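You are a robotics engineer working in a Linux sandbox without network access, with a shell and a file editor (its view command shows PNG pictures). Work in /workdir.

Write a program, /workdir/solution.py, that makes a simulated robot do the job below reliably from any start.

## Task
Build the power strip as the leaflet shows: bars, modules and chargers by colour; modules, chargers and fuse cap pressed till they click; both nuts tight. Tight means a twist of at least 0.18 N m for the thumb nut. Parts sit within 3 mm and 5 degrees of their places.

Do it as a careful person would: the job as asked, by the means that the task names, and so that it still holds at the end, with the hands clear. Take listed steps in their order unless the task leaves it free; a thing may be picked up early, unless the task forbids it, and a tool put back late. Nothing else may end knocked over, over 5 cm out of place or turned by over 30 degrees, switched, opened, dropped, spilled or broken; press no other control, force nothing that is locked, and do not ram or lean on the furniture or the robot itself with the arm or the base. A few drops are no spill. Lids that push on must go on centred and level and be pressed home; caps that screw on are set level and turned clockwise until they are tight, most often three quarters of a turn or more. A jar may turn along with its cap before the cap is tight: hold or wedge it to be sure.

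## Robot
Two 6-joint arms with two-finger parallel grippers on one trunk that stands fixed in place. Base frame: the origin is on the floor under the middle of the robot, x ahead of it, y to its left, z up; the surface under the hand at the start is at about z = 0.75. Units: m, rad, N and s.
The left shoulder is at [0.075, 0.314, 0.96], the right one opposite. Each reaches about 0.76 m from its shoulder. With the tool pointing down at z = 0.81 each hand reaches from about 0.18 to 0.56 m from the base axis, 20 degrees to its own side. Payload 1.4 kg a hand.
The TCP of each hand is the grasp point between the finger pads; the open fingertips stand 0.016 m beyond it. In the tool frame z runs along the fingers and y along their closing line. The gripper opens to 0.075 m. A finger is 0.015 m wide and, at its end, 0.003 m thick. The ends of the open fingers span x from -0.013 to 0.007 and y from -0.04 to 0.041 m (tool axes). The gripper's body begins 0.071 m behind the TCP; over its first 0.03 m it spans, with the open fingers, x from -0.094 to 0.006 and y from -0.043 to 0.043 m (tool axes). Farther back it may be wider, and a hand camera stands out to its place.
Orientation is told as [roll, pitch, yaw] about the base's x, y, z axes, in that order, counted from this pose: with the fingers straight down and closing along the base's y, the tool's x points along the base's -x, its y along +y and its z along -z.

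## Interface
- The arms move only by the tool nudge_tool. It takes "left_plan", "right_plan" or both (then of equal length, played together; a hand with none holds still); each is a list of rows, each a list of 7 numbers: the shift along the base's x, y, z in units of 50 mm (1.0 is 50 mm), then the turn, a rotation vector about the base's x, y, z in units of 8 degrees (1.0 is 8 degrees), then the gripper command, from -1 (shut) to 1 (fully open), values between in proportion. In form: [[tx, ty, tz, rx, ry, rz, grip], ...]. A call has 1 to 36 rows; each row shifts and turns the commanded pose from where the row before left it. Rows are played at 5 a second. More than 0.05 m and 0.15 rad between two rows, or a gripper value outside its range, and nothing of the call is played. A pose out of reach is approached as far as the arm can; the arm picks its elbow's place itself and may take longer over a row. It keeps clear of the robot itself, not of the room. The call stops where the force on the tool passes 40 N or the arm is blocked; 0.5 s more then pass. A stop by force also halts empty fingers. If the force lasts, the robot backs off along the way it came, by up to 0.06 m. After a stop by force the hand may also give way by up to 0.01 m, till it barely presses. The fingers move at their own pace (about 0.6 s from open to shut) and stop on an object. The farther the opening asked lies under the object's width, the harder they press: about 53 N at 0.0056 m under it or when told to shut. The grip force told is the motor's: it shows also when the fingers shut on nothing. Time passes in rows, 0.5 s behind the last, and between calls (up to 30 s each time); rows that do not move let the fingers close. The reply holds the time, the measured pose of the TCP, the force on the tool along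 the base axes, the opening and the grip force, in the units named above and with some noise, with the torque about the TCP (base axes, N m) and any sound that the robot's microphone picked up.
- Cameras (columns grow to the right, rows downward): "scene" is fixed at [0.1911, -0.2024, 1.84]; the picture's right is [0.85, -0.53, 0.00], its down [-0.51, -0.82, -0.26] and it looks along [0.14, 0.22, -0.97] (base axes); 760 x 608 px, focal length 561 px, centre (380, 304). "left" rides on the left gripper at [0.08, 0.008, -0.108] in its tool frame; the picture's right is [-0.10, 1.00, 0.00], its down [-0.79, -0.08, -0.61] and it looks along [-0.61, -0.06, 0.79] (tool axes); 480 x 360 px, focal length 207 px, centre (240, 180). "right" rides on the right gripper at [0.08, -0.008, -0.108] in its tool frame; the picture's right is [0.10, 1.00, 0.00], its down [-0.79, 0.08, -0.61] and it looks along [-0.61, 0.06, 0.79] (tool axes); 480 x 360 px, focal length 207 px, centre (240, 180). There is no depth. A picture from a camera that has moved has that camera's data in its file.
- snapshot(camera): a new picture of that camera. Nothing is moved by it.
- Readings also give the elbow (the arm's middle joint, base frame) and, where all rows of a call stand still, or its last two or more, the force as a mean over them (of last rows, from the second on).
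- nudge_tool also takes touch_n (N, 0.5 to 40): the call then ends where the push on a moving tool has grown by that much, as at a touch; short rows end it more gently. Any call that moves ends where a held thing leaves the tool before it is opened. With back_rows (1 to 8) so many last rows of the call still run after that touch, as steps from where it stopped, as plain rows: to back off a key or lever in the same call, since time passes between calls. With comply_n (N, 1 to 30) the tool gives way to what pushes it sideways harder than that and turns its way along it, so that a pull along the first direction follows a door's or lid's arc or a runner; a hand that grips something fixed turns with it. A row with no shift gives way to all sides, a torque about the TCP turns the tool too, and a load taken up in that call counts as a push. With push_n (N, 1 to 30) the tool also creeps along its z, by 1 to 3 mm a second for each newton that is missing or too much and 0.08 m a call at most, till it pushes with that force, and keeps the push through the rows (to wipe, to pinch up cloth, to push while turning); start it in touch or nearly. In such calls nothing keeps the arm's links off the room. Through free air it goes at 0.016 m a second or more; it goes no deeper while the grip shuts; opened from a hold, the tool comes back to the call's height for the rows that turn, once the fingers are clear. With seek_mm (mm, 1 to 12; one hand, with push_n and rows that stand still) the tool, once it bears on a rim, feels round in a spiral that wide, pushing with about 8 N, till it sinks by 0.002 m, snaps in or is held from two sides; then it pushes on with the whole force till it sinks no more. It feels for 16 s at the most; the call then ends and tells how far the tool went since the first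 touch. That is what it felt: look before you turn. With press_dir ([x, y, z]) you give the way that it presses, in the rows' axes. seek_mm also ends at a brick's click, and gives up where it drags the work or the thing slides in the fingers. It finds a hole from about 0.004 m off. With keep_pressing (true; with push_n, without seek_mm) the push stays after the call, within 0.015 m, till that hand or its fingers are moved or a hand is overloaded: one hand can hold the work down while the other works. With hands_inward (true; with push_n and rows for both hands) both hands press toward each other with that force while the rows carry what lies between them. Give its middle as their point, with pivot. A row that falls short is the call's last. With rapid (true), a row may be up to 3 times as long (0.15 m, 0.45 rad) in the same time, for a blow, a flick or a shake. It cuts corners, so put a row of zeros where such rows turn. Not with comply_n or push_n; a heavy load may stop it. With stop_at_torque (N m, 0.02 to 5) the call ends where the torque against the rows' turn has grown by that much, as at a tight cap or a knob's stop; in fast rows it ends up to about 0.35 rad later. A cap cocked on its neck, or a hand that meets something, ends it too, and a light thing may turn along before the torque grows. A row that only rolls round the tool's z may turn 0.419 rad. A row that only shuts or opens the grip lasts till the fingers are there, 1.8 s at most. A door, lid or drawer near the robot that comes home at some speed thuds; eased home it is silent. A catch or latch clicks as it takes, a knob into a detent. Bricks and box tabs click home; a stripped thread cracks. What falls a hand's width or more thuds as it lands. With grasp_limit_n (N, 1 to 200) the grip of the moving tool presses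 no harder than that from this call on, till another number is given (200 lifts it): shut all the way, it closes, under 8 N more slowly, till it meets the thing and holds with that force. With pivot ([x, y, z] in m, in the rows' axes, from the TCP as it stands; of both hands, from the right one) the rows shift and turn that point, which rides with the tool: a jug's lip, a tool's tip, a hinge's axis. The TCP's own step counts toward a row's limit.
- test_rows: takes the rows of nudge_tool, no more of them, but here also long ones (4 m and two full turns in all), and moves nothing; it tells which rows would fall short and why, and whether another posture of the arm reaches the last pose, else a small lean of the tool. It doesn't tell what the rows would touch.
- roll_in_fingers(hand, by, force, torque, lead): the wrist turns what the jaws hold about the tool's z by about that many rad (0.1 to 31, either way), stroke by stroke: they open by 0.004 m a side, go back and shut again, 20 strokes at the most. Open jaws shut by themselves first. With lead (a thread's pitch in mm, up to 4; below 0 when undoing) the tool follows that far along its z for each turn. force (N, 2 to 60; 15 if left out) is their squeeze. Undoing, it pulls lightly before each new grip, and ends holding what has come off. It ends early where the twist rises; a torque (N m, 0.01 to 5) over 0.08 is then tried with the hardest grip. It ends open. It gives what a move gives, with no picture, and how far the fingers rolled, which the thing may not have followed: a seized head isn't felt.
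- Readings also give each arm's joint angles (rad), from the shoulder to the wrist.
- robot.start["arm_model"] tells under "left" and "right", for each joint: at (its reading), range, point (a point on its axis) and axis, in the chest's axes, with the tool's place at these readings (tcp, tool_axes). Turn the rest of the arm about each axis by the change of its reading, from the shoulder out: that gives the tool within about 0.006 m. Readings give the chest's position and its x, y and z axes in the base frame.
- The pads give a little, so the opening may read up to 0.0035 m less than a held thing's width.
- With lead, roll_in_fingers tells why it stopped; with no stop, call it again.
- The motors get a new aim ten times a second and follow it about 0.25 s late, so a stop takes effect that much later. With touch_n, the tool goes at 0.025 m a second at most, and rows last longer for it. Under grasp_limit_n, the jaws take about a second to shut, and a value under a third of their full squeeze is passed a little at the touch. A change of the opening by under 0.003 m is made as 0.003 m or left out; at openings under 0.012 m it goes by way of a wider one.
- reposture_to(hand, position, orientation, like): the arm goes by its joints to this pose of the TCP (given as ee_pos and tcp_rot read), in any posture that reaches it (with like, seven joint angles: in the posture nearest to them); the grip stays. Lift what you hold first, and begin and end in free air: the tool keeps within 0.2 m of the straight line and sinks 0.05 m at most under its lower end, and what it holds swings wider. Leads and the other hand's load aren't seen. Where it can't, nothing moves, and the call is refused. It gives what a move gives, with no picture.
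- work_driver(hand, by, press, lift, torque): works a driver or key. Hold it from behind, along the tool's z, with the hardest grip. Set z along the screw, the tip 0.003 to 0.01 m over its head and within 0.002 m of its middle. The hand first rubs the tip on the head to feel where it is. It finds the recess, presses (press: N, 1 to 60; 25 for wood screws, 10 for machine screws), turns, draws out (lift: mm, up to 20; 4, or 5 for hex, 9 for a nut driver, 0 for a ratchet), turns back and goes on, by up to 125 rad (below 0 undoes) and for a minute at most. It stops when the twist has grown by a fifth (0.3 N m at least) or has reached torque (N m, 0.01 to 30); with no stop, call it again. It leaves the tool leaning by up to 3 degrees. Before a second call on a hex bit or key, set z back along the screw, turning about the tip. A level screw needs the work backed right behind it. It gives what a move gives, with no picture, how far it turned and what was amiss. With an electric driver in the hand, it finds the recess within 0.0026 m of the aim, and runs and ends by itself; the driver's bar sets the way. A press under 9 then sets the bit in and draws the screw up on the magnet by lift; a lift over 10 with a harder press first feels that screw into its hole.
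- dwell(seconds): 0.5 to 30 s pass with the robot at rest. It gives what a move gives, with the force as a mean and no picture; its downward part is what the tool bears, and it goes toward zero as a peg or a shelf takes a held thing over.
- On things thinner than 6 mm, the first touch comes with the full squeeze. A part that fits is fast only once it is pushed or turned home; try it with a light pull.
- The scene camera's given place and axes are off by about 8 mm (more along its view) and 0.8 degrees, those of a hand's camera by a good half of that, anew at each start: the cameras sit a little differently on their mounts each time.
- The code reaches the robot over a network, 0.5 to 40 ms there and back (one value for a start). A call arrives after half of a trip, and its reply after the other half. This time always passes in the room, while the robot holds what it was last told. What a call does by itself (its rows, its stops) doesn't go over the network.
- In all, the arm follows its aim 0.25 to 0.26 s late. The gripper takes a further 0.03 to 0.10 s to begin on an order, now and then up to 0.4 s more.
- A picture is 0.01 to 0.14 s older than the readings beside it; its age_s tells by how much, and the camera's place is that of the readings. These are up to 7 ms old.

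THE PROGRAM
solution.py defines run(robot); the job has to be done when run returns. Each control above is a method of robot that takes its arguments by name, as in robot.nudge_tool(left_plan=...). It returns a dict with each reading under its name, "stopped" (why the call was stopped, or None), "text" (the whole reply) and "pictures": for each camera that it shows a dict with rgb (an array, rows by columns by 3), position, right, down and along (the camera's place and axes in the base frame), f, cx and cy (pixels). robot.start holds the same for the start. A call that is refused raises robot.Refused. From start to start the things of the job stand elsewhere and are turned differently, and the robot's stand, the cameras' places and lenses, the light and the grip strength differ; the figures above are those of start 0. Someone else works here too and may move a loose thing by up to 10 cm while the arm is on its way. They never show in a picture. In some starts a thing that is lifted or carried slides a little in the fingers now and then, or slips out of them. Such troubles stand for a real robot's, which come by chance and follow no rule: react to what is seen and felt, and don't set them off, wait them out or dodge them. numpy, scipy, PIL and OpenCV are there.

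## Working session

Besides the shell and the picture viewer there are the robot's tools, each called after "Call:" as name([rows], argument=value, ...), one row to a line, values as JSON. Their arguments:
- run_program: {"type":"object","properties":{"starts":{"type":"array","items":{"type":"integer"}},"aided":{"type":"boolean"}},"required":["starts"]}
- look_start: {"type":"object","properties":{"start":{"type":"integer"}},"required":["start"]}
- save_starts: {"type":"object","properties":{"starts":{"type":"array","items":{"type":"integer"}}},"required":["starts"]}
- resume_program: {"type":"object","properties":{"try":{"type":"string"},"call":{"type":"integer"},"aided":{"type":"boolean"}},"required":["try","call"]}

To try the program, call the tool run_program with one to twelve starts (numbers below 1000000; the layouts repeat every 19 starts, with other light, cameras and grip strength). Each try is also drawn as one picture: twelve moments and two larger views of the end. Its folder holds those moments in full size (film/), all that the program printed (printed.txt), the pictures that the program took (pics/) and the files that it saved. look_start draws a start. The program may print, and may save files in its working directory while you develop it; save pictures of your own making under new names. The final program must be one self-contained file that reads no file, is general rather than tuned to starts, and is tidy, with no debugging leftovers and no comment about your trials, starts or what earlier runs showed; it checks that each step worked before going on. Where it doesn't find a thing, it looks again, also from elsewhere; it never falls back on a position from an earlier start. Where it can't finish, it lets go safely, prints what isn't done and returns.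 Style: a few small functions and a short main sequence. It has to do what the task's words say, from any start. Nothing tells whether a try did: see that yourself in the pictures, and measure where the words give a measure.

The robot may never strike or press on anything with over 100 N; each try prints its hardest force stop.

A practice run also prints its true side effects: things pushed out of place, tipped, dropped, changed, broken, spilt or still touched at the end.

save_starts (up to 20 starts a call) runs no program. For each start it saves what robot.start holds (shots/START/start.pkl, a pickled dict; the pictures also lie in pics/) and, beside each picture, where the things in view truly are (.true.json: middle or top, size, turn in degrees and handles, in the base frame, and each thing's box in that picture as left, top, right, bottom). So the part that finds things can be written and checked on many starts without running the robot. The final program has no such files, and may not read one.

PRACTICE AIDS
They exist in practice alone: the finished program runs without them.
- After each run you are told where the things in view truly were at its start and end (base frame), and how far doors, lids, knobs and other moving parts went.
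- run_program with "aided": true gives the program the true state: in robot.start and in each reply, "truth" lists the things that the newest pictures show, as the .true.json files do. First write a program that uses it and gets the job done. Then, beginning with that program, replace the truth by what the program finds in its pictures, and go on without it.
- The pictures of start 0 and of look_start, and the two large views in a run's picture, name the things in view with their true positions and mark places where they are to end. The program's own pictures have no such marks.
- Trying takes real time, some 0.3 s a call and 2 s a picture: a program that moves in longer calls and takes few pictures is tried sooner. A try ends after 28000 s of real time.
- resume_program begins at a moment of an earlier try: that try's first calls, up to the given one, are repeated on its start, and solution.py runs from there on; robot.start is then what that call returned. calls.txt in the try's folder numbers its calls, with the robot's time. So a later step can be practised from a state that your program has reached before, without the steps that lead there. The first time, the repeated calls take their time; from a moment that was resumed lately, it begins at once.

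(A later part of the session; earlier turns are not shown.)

```bash
cd /workdir && cat src/f_world.py src/g_motion.py
```

```text
# ---------------------------------------------------------------- what is known

class Part:
    """A thing, with its pose on its parent: the table (None), the chassis or an arm."""

    def __init__(self, name):
        self.name, self.kind, self.shape = name, name.split()[-1], SHAPES[name]
        self.parent, self.local, self.slot, self.measured_in = None, np.eye(4), None, None
        self.long, self.proof = self.shape.high[0] > 0.06, 0.35 if name.startswith("white") else 0.5
        self.home, self.taken, self.seat, self.failed = None, np.eye(4), None, []
        self.inspected, self.fitted, self.strokes = False, False, 0

    def where(self):
        return self.parent.where() @ self.local if self.parent else self.local

    def tipped(self):
        return abs(self.where()[2, 2]) < 0.5

    def slopes(self, count):
        above = self.parent.where() if self.parent else np.eye(4)
        slopes = carried(above, self.where()) @ self.parent.slopes(count) if self.parent else np.zeros((6, count))
        slopes[:, self.slot] = both(above[:3, :3])
        return slopes

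    def absorb(self, step):
        self.local = moved(self.local, step)


class World:
    """A Kalman filter over the errors of both arms and the poses of all parts."""

    def __init__(self, start):
        self.cov, self.parts = np.zeros((0, 0)), []
        self.arms = [self.enrol(Arm(name, start), Arm.ERRORS) for name in ("left", "right")]

    def enrol(self, item, spread):
        item.slot = len(self.cov) + np.arange(len(spread))
        self.cov = np.pad(self.cov, (0, len(spread)))
        self.cov[item.slot, item.slot] = spread ** 2
        return item

    def add(self, name):
        return self.enrol(Part(name), np.zeros(6))

    def loosen(self, item, spread, keep=1.0):
        """Makes a part's pose, or an arm's passing error, less certain by standard deviations or by a covariance."""
        slot = item.slot[-6:]
        self.cov[slot] *= keep
        self.cov[:, slot] *= keep
        self.cov[np.ix_(slot, slot)] += np.diag(spread ** 2) if spread.ndim == 1 else spread

    def put(self, part, parent, local, spread):
        self.forget(part)
        self.parts.append(part)
        part.parent, part.local, part.measured_in = parent, local, None
        self.loosen(part, spread, keep=0)

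    def forget(self, part):
        self.parts = [other for other in self.parts if other is not part]

    def relative(self, part, frame, offset=np.eye(4)):
        """A part's pose seen from a frame (an arm, a part or the table), and its slopes over the filter's state."""
        origin, T, slopes = frame.where() if frame else np.eye(4), part.where(), part.slopes(len(self.cov))
        if frame:
            slopes = slopes - carried(origin, T) @ frame.slopes(len(self.cov))
        return inv(origin @ offset) @ T, both((origin @ offset)[:3, :3].T) @ slopes

    def attach(self, part, parent, spread):
        change = np.eye(len(self.cov))
        part.local, change[part.slot] = self.relative(part, parent)
        part.parent, part.measured_in, self.cov = parent, None, change @ self.cov @ change.T
        self.loosen(part, spread)

    def correct(self, slopes, information, pull):
        gain = self.cov @ slopes.T @ np.linalg.inv(np.eye(6) + information @ slopes @ self.cov @ slopes.T)
        self.cov = self.cov - gain @ information @ slopes @ self.cov
        self.cov = (self.cov + self.cov.T) / 2
        for item in self.arms + self.parts:
            item.absorb((gain @ pull)[item.slot])

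    def expect(self, part, local, spread):
        """Takes in that a part must lie near this pose on its parent."""
        self.correct(np.eye(len(self.cov))[part.slot], np.diag(spread ** -2), gap(local, part.local) / spread ** 2)

    def read(self, reply):
        for arm in self.arms:
            before, force = arm.reading, arm.force
            arm.read(reply)
            way = size(gap(arm.reading, before) * [1, 1, 1, 0.2, 0.2, 0.2]) + abs(arm.force[2] - force[2]) * MM
            keep = np.exp(-way / 0.08)
            arm.error[-6:] *= keep
            self.loosen(arm, Arm.ERRORS[-6:] * np.sqrt(1 - keep ** 2 + min(way / (5 * MM), 0.3)), keep)

    def saved(self):
        return self.cov.copy(), [arm.error.copy() for arm in self.arms], [(p, p.parent, p.local) for p in self.parts]

    def restore(self, saved):
        self.cov, self.parts = saved[0].copy(), [part for part, _, _ in saved[2]]
        for arm, error in zip(self.arms, saved[1]):
            arm.error = error.copy()
        for part, parent, local in saved[2]:
            part.parent, part.local = parent, local

    def postures(self):
        return [(arm.reading, arm.q, arm.play, arm.width) for arm in self.arms]

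    def recall(self, postures):
        """Sets the arms as they stood at another moment, to use a picture from then."""
        for arm, posture in zip(self.arms, postures):
            arm.reading, arm.q, arm.play, arm.width = posture
            arm.error[-6:] = 0
            self.loosen(arm, Arm.ERRORS[-6:], keep=0)

    @contextmanager
    def looking_back(self):
        now = self.postures()
        yield
        self.recall(now)

    def hint(self, arm, part, T, spread):
        """Takes in that a part shows near T as reckoned by this arm."""
        local, slopes = self.relative(part, arm)
        self.correct(slopes, np.diag(spread ** -2), gap(inv(arm.where()) @ T, local) / spread ** 2)

    def scene(self, camera, without=None):
        """All shapes with their poses in a camera's frame."""
        robot = [(shape, arm.where() @ T) for arm in self.arms for shape, T in arm.hand()] + [(CHEST, np.eye(4))]
        return [(shape, inv(camera) @ T) for shape, T in robot + [(p.shape, p.where()) for p in self.parts if p is not without]]

    def see(self, arm, view, part, slips=()):
        """Updates a part from a picture and gives the share of its edges found; None where it is out of sight.

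        Slips are covariances of further ways it may have moved, taken on only where they fit the picture clearly better."""
        T, slopes = self.relative(part, arm, arm.mount)
        others = self.scene(arm.where() @ arm.mount, part)
        edges = visible_edges(view, part.shape, T, others)
        if len(edges.points) < min(len(part.shape.points) / 30, 60):
            return None
        spread, own = slopes @ self.cov @ slopes.T, slopes[:, part.slot]
        range_error = T[:3, 3] * size(T[:3, 3]) / view.focal / np.ptp(part.shape.body, axis=0).max()
        floor = np.diag(doubt(0.12, 0.04) ** 2) + np.pad(np.outer(range_error, range_error), (0, 3))
        steady, share, evidence = fit_shape(view, part.shape, T, spread + floor, others)
        taken = np.zeros(6)
        for slip in slips if share < 0.85 else ():
            slipped, other, found = fit_shape(view, part.shape, T, spread + floor + own @ slip @ own.T, others)
            shift = ((view.pixels(apply(slipped, edges.points)) - view.pixels(apply(steady, edges.points))) * edges.across).sum(1)
            if other > share + 0.08 and (part.parent is None or share < part.proof or np.abs(shift).max() > 2):
                share, evidence, taken = other, found, slip
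        if share >= part.proof and (part.measured_in is not arm or taken.any()):
            part.measured_in = arm if part.parent is arm else part.measured_in
            self.loosen(part, taken)
            soften = np.linalg.inv(np.eye(6) + evidence[0] @ floor)
            self.correct(slopes, soften @ evidence[0], soften @ evidence[1])
        note("see", arm.name, part.name, len(edges.points), round(share, 2), taken.any(), gap(self.relative(part, arm, arm.mount)[0], T))  #D
        return share


# ---------------------------------------------------------------- moving

class Trouble(Exception):
    """A step did not work."""


def lerp(start, end, stride, swing=6 * DEG):
    """Poses along the straight way, without its start."""
    step = gap(end, start)
    count = int(max(1, np.ceil(size(step[:3]) / stride), np.ceil(size(step[3:]) / swing)))
    return [moved(start, step * (k + 1) / count) for k in range(count)]


class Rig:
    """The robot together with what is known of its surroundings."""

    def __init__(self, robot):
        self.robot, self.world = robot, World(robot.start)
        self.arms, self.chassis, self.blank = self.world.arms, self.world.add("chassis"), self.world.saved()
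        self.heard, self.kit, self.spots = "", [], []

    def other(self, arm):
        return self.arms[arm.side > 0]

    def send(self, arm, steps, **options):
        grip = float(np.clip(2 * arm.opening / OPEN - 1, -1, 1))
        rows = [[*map(float, (step / doubt(50, 8)).round(5)), grip] for step in steps]
        try:
            reply = self.robot.nudge_tool(**{arm.name + "_plan": rows}, **options)
        except self.robot.Refused as refusal:
            arm.aim = arm.felt_aim()
            raise Trouble(f"a move was refused: {refusal}")
        self.world.read(reply)
        self.heard += reply["text"]
        return reply

    def play(self, arm, aims, rest=1, **options):
        """Sends the arm's aim through these poses, then rests for some rows. Gives why it stopped early, if it did."""
        steps = [gap(b, a) for a, b in zip([arm.aim] + aims, aims)] + [np.zeros(6)] * rest
        arm.aim = ([arm.aim] + aims)[-1]
        for first in range(0, len(steps), 36):
            reply = self.send(arm, steps[first:first + 36], **options)
            if reply["stopped"] or "out of reach" in reply["text"]:
                self.send(arm, [np.zeros(6)] * 2)
                arm.aim, arm.trim = arm.felt_aim(), np.zeros(6)
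                break
        played(arm, steps, options, reply)  #D
        other = self.other(arm)
        if "meet the other arm" in reply["text"] and not other.held:
            self.line(other, moved(other.where(), Y * other.side * 0.03))
        return reply["stopped"]

    def follow(self, arm, joints, rest=1, press=0.0, twist=0.0, learn=0.5, **stop):
        """Moves through these joint angles, aiming ahead by what friction takes, a downward push (N) and a clockwise twist (N m).

        Tells whether it was stopped, which is only to be expected while it pushes."""
        aims, way, strain = [arm.aim], 0, arm.strain(np.r_[-press * Z, -twist * Z])
        for before, q in zip([arm.q, *joints], joints):
            way = np.clip(way + (q - before) / (0.5 * FRICTION), -1, 1)
            aims += lerp(aims[-1], moved(forward(arm.side, q + way * FRICTION + strain), arm.trim), 0.012 if press else 0.049, 0.149)
        stopped = self.play(arm, aims[1:], rest, **stop)
        if stopped and press <= 0:
            raise Trouble("the arm was stopped")
        arm.trim = np.clip(arm.trim + learn * gap(forward(arm.side, joints[-1]), arm.reading), -doubt(20, 5), doubt(20, 5))
        return bool(stopped)

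    def line(self, arm, T, stride=0.012, **options):
        self.follow(arm, arm.joints_for(lerp(arm.where(), T, stride)), **options)

    def reach(self, arm, T, tolerance=0.8 * MM):
        """Moves straight to a pose, and corrects what is left."""
        for allowed in tolerance * np.array([1, 1, 1, 1.3, 1.7, 2.5]):
            if size(gap(T, arm.where()) * [1, 1, 0.5, 0.05, 0.05, 0.05]) < allowed:
                return
            self.line(arm, T)
            note("  miss", gap(arm.where(), T))  #D
        raise Trouble("the hand cannot get there")

    def swing(self, arm, T, rest=1):
        """Moves by the joints."""
        goal = arm.joints_for(T)
        count = int(np.abs((goal - arm.q) * [2, 2, 2, 1.3, 1.3, 1]).max() / 0.12) + 1
        self.follow(arm, np.linspace(arm.q, goal, count + 1)[1:], rest)

    def grip(self, arm, opening, squeeze=200):
        arm.opening = opening
        self.play(arm, [], 2, grasp_limit_n=squeeze)

    def view(self, arm):
        picture = self.robot.snapshot(camera=arm.name)["pictures"][arm.name]
        shot(self, arm, picture)  #D
        return View(picture, arm, self.world.postures())
```

```bash
cd /workdir && cat src/h_find.py src/i_plan.py
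```

```text
# ---------------------------------------------------------------- finding things

CELL, BLANK = 2.5 * MM, 0.9
GRID = np.stack(np.meshgrid(0.08 + np.arange(360) * CELL, np.arange(600) * CELL - 0.73, indexing="ij"), -1)


def camera_of(world, view):
    world.recall(view.postures)
    return view.arm.where() @ view.arm.mount


def uncovered(view, scene, margin):
    """A mask of the pixels that lie clear of the scene's shapes."""
    mask = np.ones(view.extent[::-1], np.uint8)
    for shape, T in scene:
        points = apply(T, shape.points)
        pixels = np.int32(view.pixels(points).round())
        for index in np.unique(shape.owner[points[:, 2] > 0.02]):
            cv2.fillConvexPoly(mask, cv2.convexHull(pixels[(shape.owner == index) & (points[:, 2] > 0.02)]), 0)
    return cv2.erode(mask, np.ones((2 * margin + 1,) * 2))


def clarity(world, view, points):
    """Pixels of a grid of points in a view, and how well it shows them."""
    camera = camera_of(world, view)
    if view.free is None:
        free = uncovered(view, [(shape, inv(view.arm.mount) @ T) for shape, T in view.arm.hand()], 8)
        free[int(0.8 * len(free)):] = 0
        view.free = np.minimum(cv2.distanceTransform(np.pad(free, 1), cv2.DIST_L2, 3)[1:-1, 1:-1] / 20, 1) ** 2
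    local = apply(np.float32(inv(camera)), np.float32(points))
    pixels = np.float32(view.pixels(local))
    shown = cv2.remap(view.free, pixels, None, cv2.INTER_LINEAR) * (local[..., 2] > 0.03)
    return pixels, np.float32(shown * np.maximum((camera[2, 3] - points[..., 2]) * 0.25 / (local ** 2).sum(-1), 0) ** 3)


def features(image):
    """Brightness, tint and the strength of sharp edges."""
    slope = np.hypot(*[cv2.Sobel(image[..., 0], -1, k, 1 - k) for k in (0, 1)]) / 4
    return np.dstack([0.6 * (image[..., 0] - BLANK), image[..., 1:] / (image[..., :1] + 0.15), 0.25 * np.tanh(np.maximum(slope - 0.015, 0) * 14)])


def overview(world, views, height, masks=None):
    """The views' features laid onto a level plane; nil where none shows it, and where the masks cover it."""
    points = np.dstack([GRID, np.full(GRID.shape[:2], height)])
    total, weights = 0, 1e-3
    for view in views:
        pixels, weight = clarity(world, view, points)
        open_weight = weight * (cv2.remap(masks[view], pixels, None, cv2.INTER_NEAREST) if masks else 1)
        total = total + features(cv2.remap(view.image, pixels, None, cv2.INTER_LINEAR)) * open_weight[..., None]
        weights = weights + (0.9 * open_weight + 0.1 * weight)[..., None]
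    return total / weights


def stamp(shape, rest, height):
    """How a resting shape shows in an overview, with a rim of table, and a weight for each cell as last channel."""
    reach = int(size(apply(rest, shape.corners)[:, :2]).max() / CELL) + 8
    cells = np.stack(np.meshgrid(*[np.arange(-reach, reach + 0.1, 0.5) * CELL] * 2, indexing="ij"), -1)
    layers = []
    for slope in disc(0.9, 6):
        eye = pose([*slope, height + 1]) @ DOWN
        rays = apply(inv(eye), np.c_[cells.reshape(-1, 2), np.full(cells[..., 0].size, height)])
        hits = [shape.cast(inv(eye) @ rest, some) for some in np.array_split(rays, reach // 3)]
        depth, solid = [np.concatenate(column).reshape(cells.shape[:2]) for column in zip(*hits)]
        level = np.minimum(*[np.abs(depth - np.roll(depth, step, (0, 1))) for step in ENDS]) < 0.1 * MM
        colours = np.where(depth[..., None] < 9, shape.colours[solid] * (0.65 + 0.35 * level[..., None]), BLANK)
        layer = cv2.GaussianBlur(np.float32(np.dstack([colours @ OPPONENT.T, depth < 9])), (0, 0), 0.8)[::2, ::2]
        layers.append(np.dstack([features(layer[..., :3]), layer[..., 3]]))
    image = np.mean(layers, 0)
    image[..., -1] += cv2.dilate(np.float32(image[..., -1] > 0.4), np.ones((9, 9))) * 0.4
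    return image


def likely_poses(world, views, shape, rest, region=True, masks=None):
    """The poses at which the views look most like the resting shape, each after its score."""
    levels = apply(rest, shape.body)[:, 2]
    height = levels.max() - (0.5 if np.ptp(shape.body, axis=0)[1] < 5 * MM else 0.1) * np.ptp(levels)
    image, pattern = overview(world, views, height, masks), stamp(shape, rest, height)
    if np.ptp(shape.colours[0]) > 0.2:
        image[..., ::3] *= 0.25
        pattern[..., ::3] *= 0.25
    middle = len(pattern) // 2
    symmetric = (np.abs(pattern - pattern[::-1, ::-1]).sum((0, 1)) < 0.2 * np.abs(pattern).sum((0, 1)) + 1).all()
    best, best_yaw = np.zeros((2, *image.shape[:2]), np.float32)
    spectra = fft.rfft2(np.roll([*cv2.split(image), (image ** 2).sum(2)], middle, (1, 2)))
    for yaw in np.arange(0, 180 if symmetric else 360, np.clip(300 / middle - 2.5, 2, 15)):
        spin = cv2.getRotationMatrix2D((middle, middle), yaw, 1)
        *wanted, weight = [cv2.warpAffine(channel, spin, channel.shape) for channel in cv2.split(pattern)]
        weight /= weight.sum()
        tint = (wanted * weight).sum((1, 2), keepdims=True)
        means = fft.irfft2(spectra * fft.rfft2(weight, best.shape).conj())
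        match = fft.irfft2((spectra[:-1] * fft.rfft2((wanted - tint) * weight, best.shape).conj()).sum(0))
        scatter = means[-1] - (means[:-1] ** 2).sum(0) + (weight * (wanted - tint) ** 2).sum()
        score = 2 * match / (scatter + ((means[:-1] - tint) ** 2).sum(0)) * region
        best_yaw[score > best], best = yaw, np.maximum(best, score)
    peaks = np.argwhere((best > 0) & (best == cv2.dilate(best, np.ones((9, 9)))))
    peaks = peaks[np.argsort(-best[tuple(peaks.T)])[:20]]
    return [(best[i, j], pose([*GRID[i, j], 0]) @ turned(Z, best_yaw[i, j]) @ rest) for i, j in peaks]


def lying(shape, axes=np.eye(4), height=0.0):
    """The pose of a shape so turned that rests this many millimetres over the table."""
    return pose(Z * (TABLE + height * MM - apply(axes, shape.corners)[:, 2].min())) @ axes


def lying_doubt(part, mm, degrees, askew=1):
    return doubt((mm, mm, 0.4 + 0.4 * askew), (1.5 * askew, 0.4 * askew, degrees / 4) if part.long else (0.6 * askew, 0.6 * askew, degrees))


def usual_rests(part):
    upright = np.eye(4)
    ways = {"chassis": [(upright, 2)], "deck": [(upright, 12)], "plate": [(upright, 12)], "fuse": [(upright, 3)],
            "bar": [(upright, 1.5), (turned(X, 90), 0)], "charger": [(upright, 4), (turned(Y, 90), 0)]}
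    return [lying(part.shape, *way) for way in ways.get(part.kind, [(upright, 0)])]


def fallen_rests(part):
    """The further ways in which a part may come to lie once it has been moved."""
    flat, side, end = (np.eye(4), 0), (turned(X, 90), 0), (turned(Y, 90), 0)
    ways = {"bar": [(turned(X, 90), 8)], "deck": [flat], "plate": [flat], "charger": [side], "module": [side, end], "block": [side, end],
            "nut": [(turned(Y, 90) @ turned(Z, 22.5), 0)]}
    return [lying(part.shape, *way) for way in ways.get(part.kind, [end])]


def best_views(world, views, part):
    corners = apply(part.where(), part.shape.corners)
    return sorted(views, key=lambda view: -(clarity(world, view, corners[None])[1] ** 0.2).mean())


def agreement(world, views, part, count):
    """Fits a part to the views that show it best, and tells how well its edges and colours are borne out."""
    views, shares, votes = best_views(world, views, part)[:count + 2], [], [np.zeros((0, 2))]
    for view in views:
        world.recall(view.postures)
        share = world.see(view.arm, view, part)
        shares += [] if share is None else [share]
        if len(shares) == count or (len(shares) >= 2 and max(shares) < 0.35):
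            break
    for view in views if sum(shares) > 0.5 else []:
        camera = camera_of(world, view)
        votes.append(colour_votes(view, part.shape, inv(camera) @ part.where(), world.scene(camera, part)))
    return sum(shares) / max(len(shares), min(2, len(views))) * colour_fit(np.vstack(votes))


def overlaps(world, part, T):
    middle, margin = apply(T, part.shape.body.mean(0)), np.ptp(part.shape.body, axis=0).min() / 3
    inner = [(apply(inv(other.where()), middle), other.shape.body) for other in world.parts if other is not part]
    return any(((point > body.min(0) - margin) & (point < body.max(0) + margin)).all() for point, body in inner)


def settle_on(world, views, part, guesses, record=0.5):
    """Puts a part where the best of the guesses, each a pose and its doubt, leads; it counts as not found if none fits the views."""
    world.forget(part)
    before = best = world.saved()
    for T, spread in guesses:
        world.restore(before)
        world.put(part, None, T, spread)
        share = agreement(world, views, part, 4) - 0.01 * (spread[4] / DEG - 0.6)
        note("guess", part.name, T[:3, 3] * 1e3, T[2, :3], share)  #D
        if share > record:
            record, best = share, world.saved()
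    world.restore(best)
    return part in world.parts


def unknown(world, views, margin=1):
    return {view: uncovered(view, world.scene(camera_of(world, view)), margin) for view in views}


def guesses_in(world, views, part, rests, region, spread):
    """Guesses at where a part lies in one of these ways."""
    masks, poses = unknown(world, views), []
    for rest in rests:
        found = [guess for guess in likely_poses(world, views, part.shape, rest, region, masks) if not overlaps(world, part, guess[1])]
        poses += [T for score, T in found[:5] if score > max(found[0][0] - 0.15, 0.07)]
        note("discover", part.name, [round(float(g[0]), 2) for g in found[:5]])  #D
    return [(other, spread) for T in poses for other in lookalikes(part, T)]


def lookalikes(part, T):
    """A pose, and those that are easily mistaken for it."""
    if part.kind == "bar" and (T[2, 2] > 0.5 or T[2, 3] < TABLE + 3 * MM):
        return [pose([*T[:2, 3], 0]) @ turned(Z, heading(T[:3, 0])) @ rest for rest in usual_rests(part)]
    yaws = (0,) if part.long else (0, 180) if T[2, 2] < 0.5 else (0, 90) if part.kind == "module" else (0,)
    middle = pose(apply(T, part.shape.body.mean(0)))
    return [middle @ turned(Z, yaw) @ inv(middle) @ T for yaw in yaws]


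def find_leaflet(world, views, leaflet):
    """Adds the leaflet, which stands behind the work, as an obstacle."""
    foot, behind = SHAPES["leaflet foot"], GRID[..., 0] - max(part.where()[0, 3] for part in world.parts if part.long)
    found = likely_poses(world, views, foot, lying(foot), (behind > 0.03) & (behind < 0.22), unknown(world, views, 4))
    for score, T in [guess for guess in found if abs(guess[1][0, 0]) > 0.8][:1]:
        note("discover", "leaflet", [round(float(score), 2)])  #D
        world.put(leaflet, None, T @ turned(Z, 0 if T[0, 0] > 0 else 180) @ shifted(-4), doubt(1, 1))


def beside(chassis):
    """The cells where parts may lie: not far in front of the chassis, where the table ends."""
    return GRID[..., 0] > chassis.where()[0, 3] - 0.21


# ---------------------------------------------------------------- planning

def box_points(low, high, spacing):
    points = np.stack(np.meshgrid(*[np.linspace(a, b, int((b - a) / spacing) + 2) for a, b in zip(low, high)]), -1)
    return points[((points == low) | (points == high)).any(-1)] * MM


def finger_points():
    rows = [[z] + [np.interp(z, FINGER_LEVELS[:, 0], column) for column in FINGER_LEVELS.T[1:]] for z in np.arange(16, -66, -4.5)]
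    return np.array([(x, side * y, z) for z, far, close, *faces in rows for y in faces for side in ENDS
                     for x in np.linspace(far, close, int((close - far) / 6) + 2)]) * MM


# The robot's chest, with as much of the space under it as a hand rises when it lifts a part.
CHEST_LOW, CHEST_HIGH = np.array([(-0.163, -0.45, 0.78), (0.163, 0.45, 0.88)])
SIGHT_LINE = np.linspace((80, 0, -108), (0, 0, 16), 16) * MM
FINGER_POINTS = finger_points()
BULK_POINTS = np.vstack([box_points((-94, -46, -101), (6, 46, -69), 13), box_points((-80, -36, -210), (-8, 36, -101), 25),
                         box_points((-94, -43, -66), (-80, 43, -54), 15),
                         apply(shifted(80, 0, -108) @ turned(Y, -37.6), box_points((-22, -31, -30), (7, 31, 2), 13))])


def fingers_at(opening):
    return FINGER_POINTS + np.sign(FINGER_POINTS) * Y * opening / 2


def body_room(places):
    """How far these points stay from the robot's chest and shoulders."""
    return min(np.maximum(CHEST_LOW - places, places - CHEST_HIGH).max(1).min(), size(np.abs(places[:, :2]) - (0.06, 0.3)).min() - 0.055)


def overhang(places):
    """How far these points have to move ahead to be well in front of the robot's chest."""
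    return ((CHEST_HIGH[0] + 0.025 - places[..., 0]) * (np.abs(places) < CHEST_HIGH + 0.02).all(-1)).max(-1)


class Relief:
    """The heights of all known things over the table, in cells of a millimetre."""

    def __init__(self, world, without=()):
        heights = np.full((900, 1500), TABLE, np.float32)
        solids = [apply(part.where(), solid) for part in world.parts if part not in without for solid in part.shape.solids]
        solids += [apply(part.home, STAND) for part in world.parts if part.fitted and part.kind in ("deck", "plate")]
        for solid in sorted(solids, key=lambda solid: solid[:, 2].max()):
            cv2.fillConvexPoly(heights, cv2.convexHull(self.cells(solid)[:, ::-1].copy()), solid[:, 2].max())
        self.heights = {0: heights}

    def cells(self, points):
        return np.clip((points[..., :2] - GRID[0, 0]) / MM + 0.5, 0, [899, 1499]).astype(np.int32)

    def room(self, poses, points, margin):
        """How high the points stay, at each pose, over whatever lies within the margin (mm) of them."""
        if margin not in self.heights:
            self.heights[margin] = cv2.dilate(self.heights[0], cv2.getStructuringElement(cv2.MORPH_ELLIPSE, (2 * margin + 1,) * 2))
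        if len(poses) > 500:
            return np.concatenate([self.room(half, points, margin) for half in np.array_split(poses, 2)])
        places = apply_each(poses, points)
        cells = self.cells(places)
        return (places[..., 2] - self.heights[margin][cells[..., 0], cells[..., 1]]).min(1)


# How each kind is gripped: the closing line as a turn of the part's y, the width, the middle of the pads and a cost.
HOLDS = {
    "bar": [(np.eye(4), 3, (0, 0, z), cost) for z, cost in ((3, 0), (5, 1), (7, 2.5))]
    + [(turned(X, -90), 18, (0, y, 0), y - 7) for y in (7.5, 8.5, 9.5)],
    "deck": [(np.eye(4), 56, (0, 0, z), cost) for z, cost in ((2, 0), (5, 1))]
    + [(turned(Z, 90), 5, (0, y, z), 2 * z - 22 + abs(y) / 20) for y in (-10, 0, 10) for z in (14, 15.5)],
    "plate": [(np.eye(4), 58, (0, 0, z), cost) for z, cost in ((2, 0), (5, 1))] + [(turned(Z, 90), 8.7, (0, 0, 4), 3)],
    "module": [(turned(Z, yaw), 40, (0, 0, z), cost) for yaw in (0, 90) for z, cost in ((22, 0), (25, 1))],
    "block": [(turned(Z, yaw), width, (0, 0, z), cost) for yaw, width in ((0, 56), (90, 34)) for z, cost in ((13, 0), (16, 0.5))],
    "nut": [(turned(Z, 11.25 * k), (28.6, 28, 26.4, 28)[k % 4], (0, 0, z), cost + (3, 4, 0, 4)[k % 4])
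            for k in range(16) for z, cost in ((12, 0), (15, 0.5), (19, 3))],
    "fuse": [(turned(Z, yaw), 6.3, (0, 0, 29), 0) for yaw in range(0, 180, 20)] + [(np.eye(4), 6.3, (-x, 0, 31), x) for x in (6, 7, 8)],
    "cap": [(turned(Z, yaw), 20.3, (0, 0, z), cost) for yaw in range(0, 180, 15) for z, cost in ((16, 0), (21, 1))],
    "charger": [(turned(Z, yaw), width, (x, 0, z), abs(z - 28) / 8 + abs(x) / 4) for yaw, width in ((0, 33), (90, 22))
                for z in (10, 19, 28, 37) for x in ((0,) if yaw else (-8, -4, 0, 4, 8))]
    + [(turned(X, 90), 44, (x, 0, 22), 4) for x in (-13, 13)]}
PAD = shifted(0, 0, 8)
# How much wider than a part the fingers may open, each with the room (mm) that they then need.
GAPES = ((14 * MM, 4), (9 * MM, 2), (5 * MM, 1))


class Grasps:
    """All ways to hold a part: the tool's pose in its frame, the width between the fingers, and a cost.

    A bar taken with the hand leaning sideways tips to lie flat between the pads, so it is then held otherwise than taken."""

    def __init__(self, part, alongs=None):
        alongs = alongs or {"bar": range(-64, 65, 32), "plate": (-50, 0, 50)}.get(part.kind, (0,))
        rolls = {"bar": range(-10, 11) if part.tipped() else range(-42, 43, 3), "deck": range(-9, 10, 3), "plate": (-6, 0, 6)}.get(part.kind, (0,))
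        pitches = range(-42, 43, 6) if part.long else range(-175, 181, 5) if part.kind == "charger" or part.tipped() else range(-42, 61, 3)
        shorts = {"nut": (0, 5), "cap": (0, 5), "module": (0, -10)}.get(part.kind, (0,))
        hands, rows = np.array([turned(Y, -pitch) @ DOWN @ inv(PAD) for pitch in pitches]), []
        for (line, width, middle, cost), along, flip, roll, short in product(HOLDS[part.kind], alongs, (0, 180), rolls, shorts):
            pads = shifted(along) @ shifted(*middle) @ line @ turned(Z, flip) @ shifted(-short)
            pinch = shifted(z=(1 - middle[2]) / 2 * (width == 3))
            taken = pads @ pinch @ turned(X, roll) @ inv(pinch) @ hands
            cost += abs(along) * (1 + cost) / 25 + 1.5 * abs(short) + abs(roll) * (3 if width == 18 else 0.5)
            rows += zip(taken, pads @ hands if width == 3 else taken, repeat(width * MM), repeat(cost))
        self.taken, self.held, self.widths, self.costs = map(np.array, zip(*rows))


def raised(poses, height):
    poses = np.array(poses)
    poses[..., 2, 3] += height
    return poses


def reach_costs(arm, hands, lift=0.045):
    """The cost of working at each of these tool poses; infinite beyond the arm's reach."""
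    q, above = arm.joints_for(hands), arm.joints_for(raised(hands, lift))
    room = np.minimum(joint_room(q), joint_room(above))
    lean, stretch = np.arccos(np.clip(-hands[..., 2, 2], -1, 1)), np.maximum(45 * DEG - q[..., 2], 0)
    cost = (lean / (30 * DEG)) ** 2 + 2 * np.maximum(1 - room / (20 * DEG), 0) ** 2 + 0.1 * q[..., 5] ** 2 + (stretch / (6 * DEG)) ** 2
    return np.where((room > 2 * DEG) & (lean < 62 * DEG) & (q[..., 0] * arm.side > -1.15) & (q[..., 1] > 0), cost, np.inf)


def crowd_costs(relief, hands, widths):
    """The cost of the open hand's nearness to other things; infinite where it would touch them."""
    costs = np.interp(relief.room(hands, BULK_POINTS, 7), [0, 5 * MM], [15, 0], np.inf)
    for width in np.unique(widths):
        chosen = np.flatnonzero((widths == width) & np.isfinite(costs))
        costs[chosen] += np.select([relief.room(hands[chosen], fingers_at(width + gape), margin) > 0.7 * MM for gape, margin in GAPES],
                                   [0, 0.5, 2], np.inf)
        for index in chosen[hands[chosen, 0, 3] < 0.35]:
            room = body_room(apply(hands[index], np.vstack([fingers_at(width + 0.014), BULK_POINTS])))
            costs[index] += np.interp(room, [2 * MM, 14 * MM, 28 * MM], [40, 8, 0], np.inf) + 100 * overhang(apply(hands[index], SIGHT_LINE))
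    return costs


def cheapest_way(world, part, grasps, goals, stops):
    """The cheapest chain of carries from where a part lies to a goal, by way of the stops.

    Gives its first carry: the arm, the grasp, and the number of the goal or stop at which it ends."""
    places, relief = np.array([part.where(), *goals, *stops]), Relief(world, [part])
    holds = [grasps.taken] + [grasps.held] * (len(places) - 1)
    needs = [(0.015, 1)] + [(0.045, 2)] * len(goals) + [(0.03, 1)] * len(stops)
    costs = np.array([[weight * reach_costs(arm, place @ hold, lift) + (np.inf if arm.held else grasps.costs / 2) for arm in world.arms]
                      for place, hold, (lift, weight) in zip(places, holds, needs)], np.float32)
    costs[0] += 5 * sum(size((places[0] @ grasps.taken - failed)[:, :3, :3]).max(1) < 0.25 for failed in part.failed)
    checked = set()
    while True:
        reached, carries = np.r_[0, np.full(len(places) - 1, np.inf)], {0: []}
        for _ in range(3):
            taken = reached[:, None, None] + costs
            total = (taken.min(0) + costs).reshape(len(places), -1) + 3
            for end in np.flatnonzero(total.min(1) < reached):
                arm, grasp = divmod(total[end].argmin(), len(grasps.held))
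                start = taken[:, arm, grasp].argmin()
                reached[end], carries[end] = total[end].min(), carries[start] + [(arm, grasp, end)]
        goal = 1 + reached[1:1 + len(goals)].argmin()
        if goal not in carries:
            if part.parent not in world.arms:
                world.forget(part)
            raise Trouble("no hand can bring it to its place")
        fresh = {0, *[end for _, _, end in carries[goal]]} - checked
        if not fresh:
            arm, grasp, end = carries[goal][0]
            note("way", part.name, reached[goal], [(int(a), int(g), int(e)) for a, g, e in carries[goal]], len(goals), len(checked))  #D
            return world.arms[arm], (grasps.taken[grasp], grasps.held[grasp], grasps.widths[grasp]), end - 1
        for index in fresh:
            open_ = np.flatnonzero(np.isfinite(costs[index]).any(0))
            costs[index][:, open_] += crowd_costs(relief, places[index] @ holds[index][open_], grasps.widths[open_])
        checked |= fresh


def route(world, arm, T):
    """Readings along the lowest way to a tool pose that passes clear over everything, and in front of the robot's chest."""
    relief, goal = Relief(world, [arm.held]), arm.joints_for(T)
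    load = [apply(arm.held.local, arm.held.shape.points[::5])] if arm.held else []
    points = np.vstack([fingers_at(max(arm.width, arm.opening))[::3], BULK_POINTS, *load])
    count = int(np.abs((goal - arm.q) * [2, 2, 2, 1.3, 1.3, 1]).max() / (0.08 if arm.held else 0.12)) + 1
    level = np.array([arm.where(q) for q in np.linspace(arm.q, goal, count + 1)])
    level[:, 0, 3] += overhang(apply_each(level, points))
    needed = np.maximum((0.035 if arm.held and arm.held.long else 0.018) - relief.room(level, points, 18), 0)
    lifts = np.minimum(np.maximum.accumulate(needed), np.maximum.accumulate(needed[::-1])[::-1])
    poses = np.array([arm.where(), level[0], *raised(level, lifts), level[-1], arm.where(goal)])
    joints = arm.joints_for(poses[1:][np.abs(np.diff(poses, axis=0)).max((1, 2)) > 2 * MM][:-1])
    joints[:, 3:] = np.clip(joints, JOINT_LOW + 0.02, JOINT_HIGH - 0.02)[:, 3:]
    note("route", arm.name, count, lifts.max(), relief.room(np.array([arm.where(q) for q in [*joints, goal]]), points, 4).min())  #D
    return [*joints, goal]
```

```bash
cd /workdir && cat src/j_survey.py; sed -n 1,230p src/k_skills.py
```

```text
# ---------------------------------------------------------------- looking around

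# Where the left hand looks from (x, y, z, yaw, pitch); the right hand mirrors it.
LOOKOUTS = [(0.29, 0.46, 0.93, 0, -6), (0.43, 0.46, 0.93, 10, 6), (0.55, 0.42, 0.93, 10, 20), (0.53, 0.22, 0.93, 0, 14),
            (0.41, 0.29, 0.93, 0, 0), (0.29, 0.26, 0.93, 0, -6), (0.32, 0.08, 0.94, 0, -4), (0.46, 0.08, 0.94, -10, 10)]
PARKED = (0.26, 0.48, 0.95, 20, 0)
KIT = ["deck", "face plate", "red module", "blue module", "green module", "black module", "grey module",
       "end block", "end block", "brown bar", "green bar", "blue bar", "fuse cap", "leaflet", "thumb nut", "thumb nut",
       "white module", "red charger", "blue charger", "charger holder", "fuse holder", "fuse", "white charger"]
RANDOM = np.random.default_rng(0)


def lookout(arm, x, y, z, yaw, pitch):
    return hand_pose([x, arm.side * y, z], arm.side * yaw, pitch)


def other_lookouts():
    return LOOKOUTS + RANDOM.uniform(-1, 1, (len(LOOKOUTS), 5)) * (0.02, 0.03, 0.02, 20, 0) - (0, 0, 0.01, 0, 0)


def find_chassis(rig, arm, views):
    """Finds the chassis in one arm's views, which also measures that arm's errors."""
    world, chassis = rig.world, rig.chassis
    for view in views[::-1]:
        before = world.saved()
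        for _, T in likely_poses(world, [view], chassis.shape, *usual_rests(chassis))[:1]:
            if chassis not in world.parts:
                world.put(chassis, None, T, doubt((50, 50, 0.1), (0.02, 0.02, 20)))
            world.hint(arm, chassis, T, doubt(7, 4))
            if (world.see(arm, view, chassis) or 0) > 0.55 and agreement(world, [v for v in views if v is not view], chassis, 9) > 0.6:
                return True
        world.restore(before)
    return False


def survey(rig, arm, places):
    """Looks over one half of the table, and measures the hand camera's place and the arm's errors on the way."""
    views = []
    for place, opening in zip(places, [OPEN, 0.055, 0.035, 0.015] * 2):
        arm.opening = opening
        rig.swing(arm, lookout(arm, *place), rest=2)
        views.append((rig.view(arm), arm.width))
    arm.mount, views = fit_mount(views, arm.mount)[0], [view for view, _ in views]
    with rig.world.looking_back():
        if not find_chassis(rig, arm, views):
            raise Trouble("the chassis was not found")
    (x, y), share = rig.chassis.where()[:2, 3], 1
    for ahead, aside, *rest in ((-0.03, 0.10, 0.88, -80, 10), (-0.05, 0.02, 0.90, -130, 5), (-0.03, 0.12, 0.88, 45, 5)):
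        T = lookout(arm, min(x + ahead, 0.47), max(y * arm.side + aside, 0.06), *rest)
        if joint_room(arm.joints_for(T)) > 0:
            rig.swing(arm, T, rest=2)
            views.append(rig.view(arm))
            share = rig.world.see(arm, views[-1], rig.chassis) or share
    if share < 0.5:
        raise Trouble("the chassis is not where it was")
    rig.swing(arm, lookout(arm, *PARKED))
    return views


def holder_guesses(world):
    """Where the chargers' holder may be, to judge by those that stand in it."""
    standing = [part.where() for part in world.parts if part.kind == "charger" and part.where()[2, 2] > 0.9]
    return [pose([*T[:2, 3], TABLE]) @ turned(Z, heading(T[:3, 0])) @ shifted(x) for T in standing for x in (-58, 0, 58)]


def identify(rig, views, part, region=True, hunches=()):
    """Finds a part of the kit in the views, by a search of a region of the table or at one of the hunches."""
    world, region = rig.world, beside(rig.chassis) & region
    with world.looking_back():
        if part.name == "leaflet":
            return find_leaflet(world, views, part)
        if part.name == "charger holder" and settle_on(world, views, part, zip(holder_guesses(world), repeat(lying_doubt(part, 4, 15)))):
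            return True
        if part.name == "fuse" and len(part.failed) % 2 == 0:
            holder = rig.kit[KIT.index("fuse holder")]
            if holder in world.parts and not part.failed or identify(rig, views, holder, region):
                world.put(part, holder, shifted(z=3), doubt(0.3, 1))
            return part in world.parts
        world.forget(part)
        guesses = [*hunches, *guesses_in(world, views, part, usual_rests(part), region, lying_doubt(part, 6, 10))]
        if part.failed:
            guesses += guesses_in(world, views, part, fallen_rests(part), region, lying_doubt(part, 6, 10, 6))
        return settle_on(world, views, part, guesses)


def take_stock(rig):
    """Measures both arms and finds the parts of the kit."""
    places = other_lookouts() if rig.kit else LOOKOUTS
    rig.world.restore(rig.blank)
    rig.kit = [rig.world.add(name) for name in KIT]
    for arm in rig.arms:
        rig.swing(arm, lookout(arm, *PARKED))
    views = [view for arm in rig.arms for view in survey(rig, arm, places)]
    for part in rig.kit * 2:
        if part not in rig.world.parts:
            identify(rig, views, part)
    rig.spots = [part.where()[:2, 3] for part in rig.world.parts if part.kind in ("module", "block")]


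# ---------------------------------------------------------------- picking up and setting down

def backed(hand, height):
    """A tool pose drawn up along the fingers' faces."""
    return moved(hand, unit(Z - hand[2, 1] * hand[:3, 1]) * height)


def park(rig, arm):
    if not arm.held and size(gap(arm.where(), lookout(arm, *PARKED))[:3]) > 0.04:
        rig.follow(arm, route(rig.world, arm, lookout(arm, *PARKED)))


def travel(rig, arm, T):
    park(rig, rig.other(arm))
    rig.follow(arm, route(rig.world, arm, T), rest=2)


def distance(part, point):
    inside = apply(inv(part.where()), point)
    return size(inside - np.clip(inside, part.shape.low, part.shape.high))


def slips(part, eye=None):
    """How a part may have moved since it was last seen: it slides down and swings between the fingers, or is nudged on the table.

    Left out is what this eye could not tell: a hand sees its own bar edge on, the other one sees small parts
    from too far, and a shaded bar shows no ends."""
    if not isinstance(part.parent, Arm):
        return [] if part.parent else [np.diag(doubt((4, 4, 0), (0, 0, 1.5 if part.long else 6)) ** 2)]
    slide = np.r_[part.parent.where()[2, :3] * [4 * MM, 0, 4 * MM], 0, 0, 0]
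    swing = carried(PAD, part.local)[:, 4] * 6 * DEG
    if eye and (part.kind == "bar" if eye is part.parent else not part.long):
        return []
    if part.shape is SHADED_BAR:
        return [np.diag(doubt(0.2, 0.2) ** 2) + np.outer(swing, swing) / 4]
    return [np.diag(doubt((2 if part.long else 0.8, 0.3, 1.5), 0.5) ** 2) + np.outer(slide, slide) + np.outer(swing, swing)]


def look(rig, arm, *wanted):
    """Measures the wanted things and those near a hand in a new picture. Gives those that are where they should be.

    The fuse is too slim to be told from the fingers that hold it."""
    view, world = rig.view(arm), rig.world
    near = [p for p in world.parts if p.kind != "leaflet" and not (p.kind == "fuse" and p is arm.held)
            and (p in wanted or distance(p, arm.where()[:3, 3]) < 0.08)]
    for part in near:
        if part.shape is SHADED_BAR and part.parent is rig.other(arm):
            world.loosen(part, slips(part)[0] / 16)
    seen = [p for p in sorted(near, key=lambda p: p is not arm.held) if (world.see(arm, view, p, slips(p, arm)) or 0) >= p.proof]
    return seen + [part.parent for part in seen]


def screened(arm):
    """Tells whether the robot's chest is in the way of a hand's camera."""
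    return overhang(apply(arm.where(), SIGHT_LINE)) > 0.012


def sunk(world, part):
    """A part's pose, lowered onto whatever lies under it."""
    return raised(part.where(), -max(Relief(world, [part]).room(part.where()[None], part.shape.points, 0)[0], 0))


def find_again(rig, part):
    """Looks for a part around where it was last, then from ever more places."""
    last, views = sunk(rig.world, part), []
    posts = [(arm, lookout(arm, *place)) for arm in rig.arms for place in other_lookouts()]
    posts.sort(key=lambda post: size(post[1][:3, 3] - last[:3, 3]))
    part.shape, part.inspected = SHAPES[part.name], False
    for group, reach in ((posts[:4], 0.14), (posts[4:8], 0.3), (posts[8:], 2.0)):
        for arm, T in sorted(group, key=lambda post: post[0].side):
            travel(rig, arm, T)
            views.append(rig.view(arm))
        if identify(rig, views, part, size(GRID - last[:2, 3]) < reach, [(last, doubt(mm, mm)) for mm in (2, 5, 10)]):
            return
    raise Trouble("it was not found")


def inspect(rig, arm, part):
    """Makes sure, from near by, that a part does not lie in a way that only looks alike."""
    part.inspected, before = True, part.where()
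    guesses = [(T, lying_doubt(part, 4, 4)) for T in lookalikes(part, before)]
    if len(guesses) > 1 and not part.long:
        views, known = [rig.view(arm)], rig.world.saved()
        if not settle_on(rig.world, views, part, guesses) or size(gap(part.where(), before)[3:]) < 1:
            return rig.world.restore(known)
        raise Trouble("it lies another way round")


def gape(world, part, hand, width):
    """How far the fingers can open around a part."""
    relief = Relief(world, [part])
    fitting = [extra for extra, margin in GAPES if relief.room(hand[None], fingers_at(width + extra), margin)[0] > 0]
    return min(width + max(fitting, default=GAPES[-1][0] + MM), OPEN)


def let_go(rig, arm, part):
    arm.held = None
    rig.grip(arm, gape(rig.world, part, arm.where(), arm.width + MM))
    rig.line(arm, backed(arm.where(), 0.045))


def scoop(rig, arm, hand, width):
    """Sets the fingertips on the table beside a flat part, and slides them outward off whatever lies in front of it."""
    rig.line(arm, hand, press=5, learn=0)
    arm.opening = width + 2 * MM
    rig.line(arm, moved(hand, hand[:3, 1] * np.sign(hand[0, 1]) * 6 * MM), 0.002, press=2, learn=0)
    rig.follow(arm, [arm.q], press=6, learn=0)


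def approach(rig, arm, part, grasp, width):
    """Brings the open fingers around a part, looking at it on the way."""
    tips = apply(part.where() @ grasp, fingers_at(width + 0.025))[:, 2].min()
    clear = apply(part.where(), part.shape.corners)[:, 2].max() - tips + 6 * MM
    arm.opening = min(width + 0.025, OPEN)
    above = backed(part.where() @ grasp, clear + 0.02)
    travel(rig, arm, moved(above, X * overhang(apply(above, SIGHT_LINE))))
    if not part.inspected:
        inspect(rig, arm, part)
    for _ in range(2):
        if part not in look(rig, arm, part) and not screened(arm):
            rig.world.forget(part)
            raise Trouble("it is not where it was")
        hand = part.where() @ grasp
        arm.opening = gape(rig.world, part, hand, width)
        rig.reach(arm, backed(hand, clear), 1.5 * MM)
    rig.reach(arm, hand, (2.5 if part.kind == "bar" else 1.2) * MM)
    if clear < 11 * MM:
        scoop(rig, arm, hand, width)


def holds(arm):
    return arm.held and arm.width > max(arm.held_width - 5 * MM, 0.8 * MM)


def lift(rig, arm):
    """Draws the held part up, ever harder if it sticks."""
    top = raised(arm.where(), 0.03)
    for pull in (0, 3, 6, 10, 15, 21):
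        rig.line(arm, top, 0.006, press=-pull, learn=0)
        if arm.where()[2, 3] > top[2, 3] - 0.014:
            break
    else:
        raise Trouble("it is stuck")
    if pull:
        rig.follow(arm, [arm.q], learn=0)


def pick(rig, arm, part, taken, held, width):
    world, giver, tips = rig.world, part.parent, not np.allclose(taken, held)
    part.taken, leans = part.where() @ taken, size(gap(taken, held)[3:]) > 14 * DEG
    approach(rig, arm, part, taken @ shifted(z=-6 * leans), width)
    if leans:
        rig.line(arm, part.where() @ taken, press=2, learn=0)
    look(rig, arm); told(part)  #D
    part.home = part.home if giver in rig.arms else part.where()
    for squeeze in (6,) if tips else (15,) if width == 18 * MM else (15, 200) if part.long else (200,):
        rig.grip(arm, 0, squeeze)
    if not max(width - 4 * MM, MM) < arm.width < width + (6 if tips else 4) * MM:
        raise Trouble("the fingers did not close on it")
    world.attach(part, arm, doubt((0.5, 4, 0.5), (40 if tips else 3, 1, 5)))
    world.expect(part, inv(held), doubt((50, 0.5, 50), (1, 50, 1)))
    arm.held, arm.held_width, part.shape = part, width, SHAPES[part.name]
    if giver in rig.arms:
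        let_go(rig, giver, part)
    else:
        lift(rig, arm)
    if tips:
        rig.grip(arm, 0)
    if part not in look(rig, arm, part) and not ((part.long or part.kind == "fuse" or screened(arm)) and holds(arm)):
        raise Trouble("it is not held as it should be")
    told(part); note("in hand", gap(part.local, inv(held)), arm.width)  #D


def free_stops(rig, part):
    """Poses at which a part can be left for a while: where it lies or other parts lay; for the plate, farther out on its stand."""
    fallen = part.parent is None and part.tipped()
    if part.kind == "plate" and part.parent is None and part.where()[0, 3] < CHEST_HIGH[0] + 0.07:
        return [moved(part.where(), X * out) for out in (0.02, 0.026, 0.032)]
    if part.long or part.kind == "fuse" and not fallen:
        return []
    rest = lying(part.shape, pose(axes=part.where()[:3, :3])) if fallen else usual_rests(part)[-1]
    spots = rig.spots + [part.where()[:2, 3]] * (part.parent is None)
    stops = np.array([pose([*spot, 0]) @ turned(Z, yaw) @ rest for spot in spots for yaw in range(0, 360, 15)])
    return list(stops[Relief(rig.world, [part]).room(stops, part.shape.points[::3], 4) > -MM])


def set_down(rig, arm, T):
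    part = arm.held
    travel(rig, arm, raised(T, 0.02) @ inv(part.local))
    look(rig, arm)
    with suppress(Trouble):
        rig.reach(arm, raised(T, 5 * MM) @ inv(part.local), 1.5 * MM)
    rig.line(arm, T @ inv(part.local), 0.004, press=1.5, learn=0)
    part.shape = SHAPES[part.name]
    rig.world.put(part, None, T, lying_doubt(part, 3, 4))
    let_go(rig, arm, part)


def offer(rig, part):
    """Lifts a bar that lies flat by its edges and holds it up tilted, so that the other hand can take it by its faces."""
    T = part.where()
    side = 1 if T[1, 3] > 0 else -1
    lying_ahead = turned(Z, 90 * np.sign(T[1, 0]) - heading(T[:3, 0])) @ pose(axes=T[:3, :3])
    meeting = pose([0.35, -0.06 * side, 0.87]) @ turned(Z, -50 * side) @ turned(Y, -45) @ lying_ahead
    arm, grasp, _ = cheapest_way(rig.world, part, Grasps(part, [45 * side * np.sign(T[1, 0])]), [meeting], [])
    pick(rig, arm, part, *grasp)
    travel(rig, arm, meeting @ inv(part.local))
    return Grasps(part, [-10 * side * np.sign(T[1, 0])])


def put_away(rig, arm):
    """Sets the held part down where it came from or on a free spot, or else right where it is."""
    part = arm.held
    stops = np.array([part.home, *free_stops(rig, part)])
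    hands = stops @ inv(part.local)
    costs = reach_costs(arm, hands, 0.02) + crowd_costs(Relief(rig.world, [part]), hands, np.full(len(hands), arm.width))
    set_down(rig, arm, stops[costs.argmin()] if np.isfinite(costs.min()) else sunk(rig.world, part))


def lose(rig, part):
    """Notes that a part has left the hand. Right over its seat it has dropped into it; else it has to be looked for."""
    if part.seat is not None and size(offset(rig, part, part.seat)[:3] * [1, 1, 0.1]) < 4 * MM:
        _, _, depth, pushes = FITS[part.kind]
        return rig.world.put(part, rig.chassis, raised(part.seat, depth * MM * (len(pushes) > 1)), doubt((1, 1, 3), 2))
    rig.world.attach(part, None, doubt(1, 1))
    rig.world.forget(part)


def free_hands(rig, for_good=False):
    """Empties the hands after trouble. On its way to its seat, a part that cannot be left on the table is kept for another try."""
```

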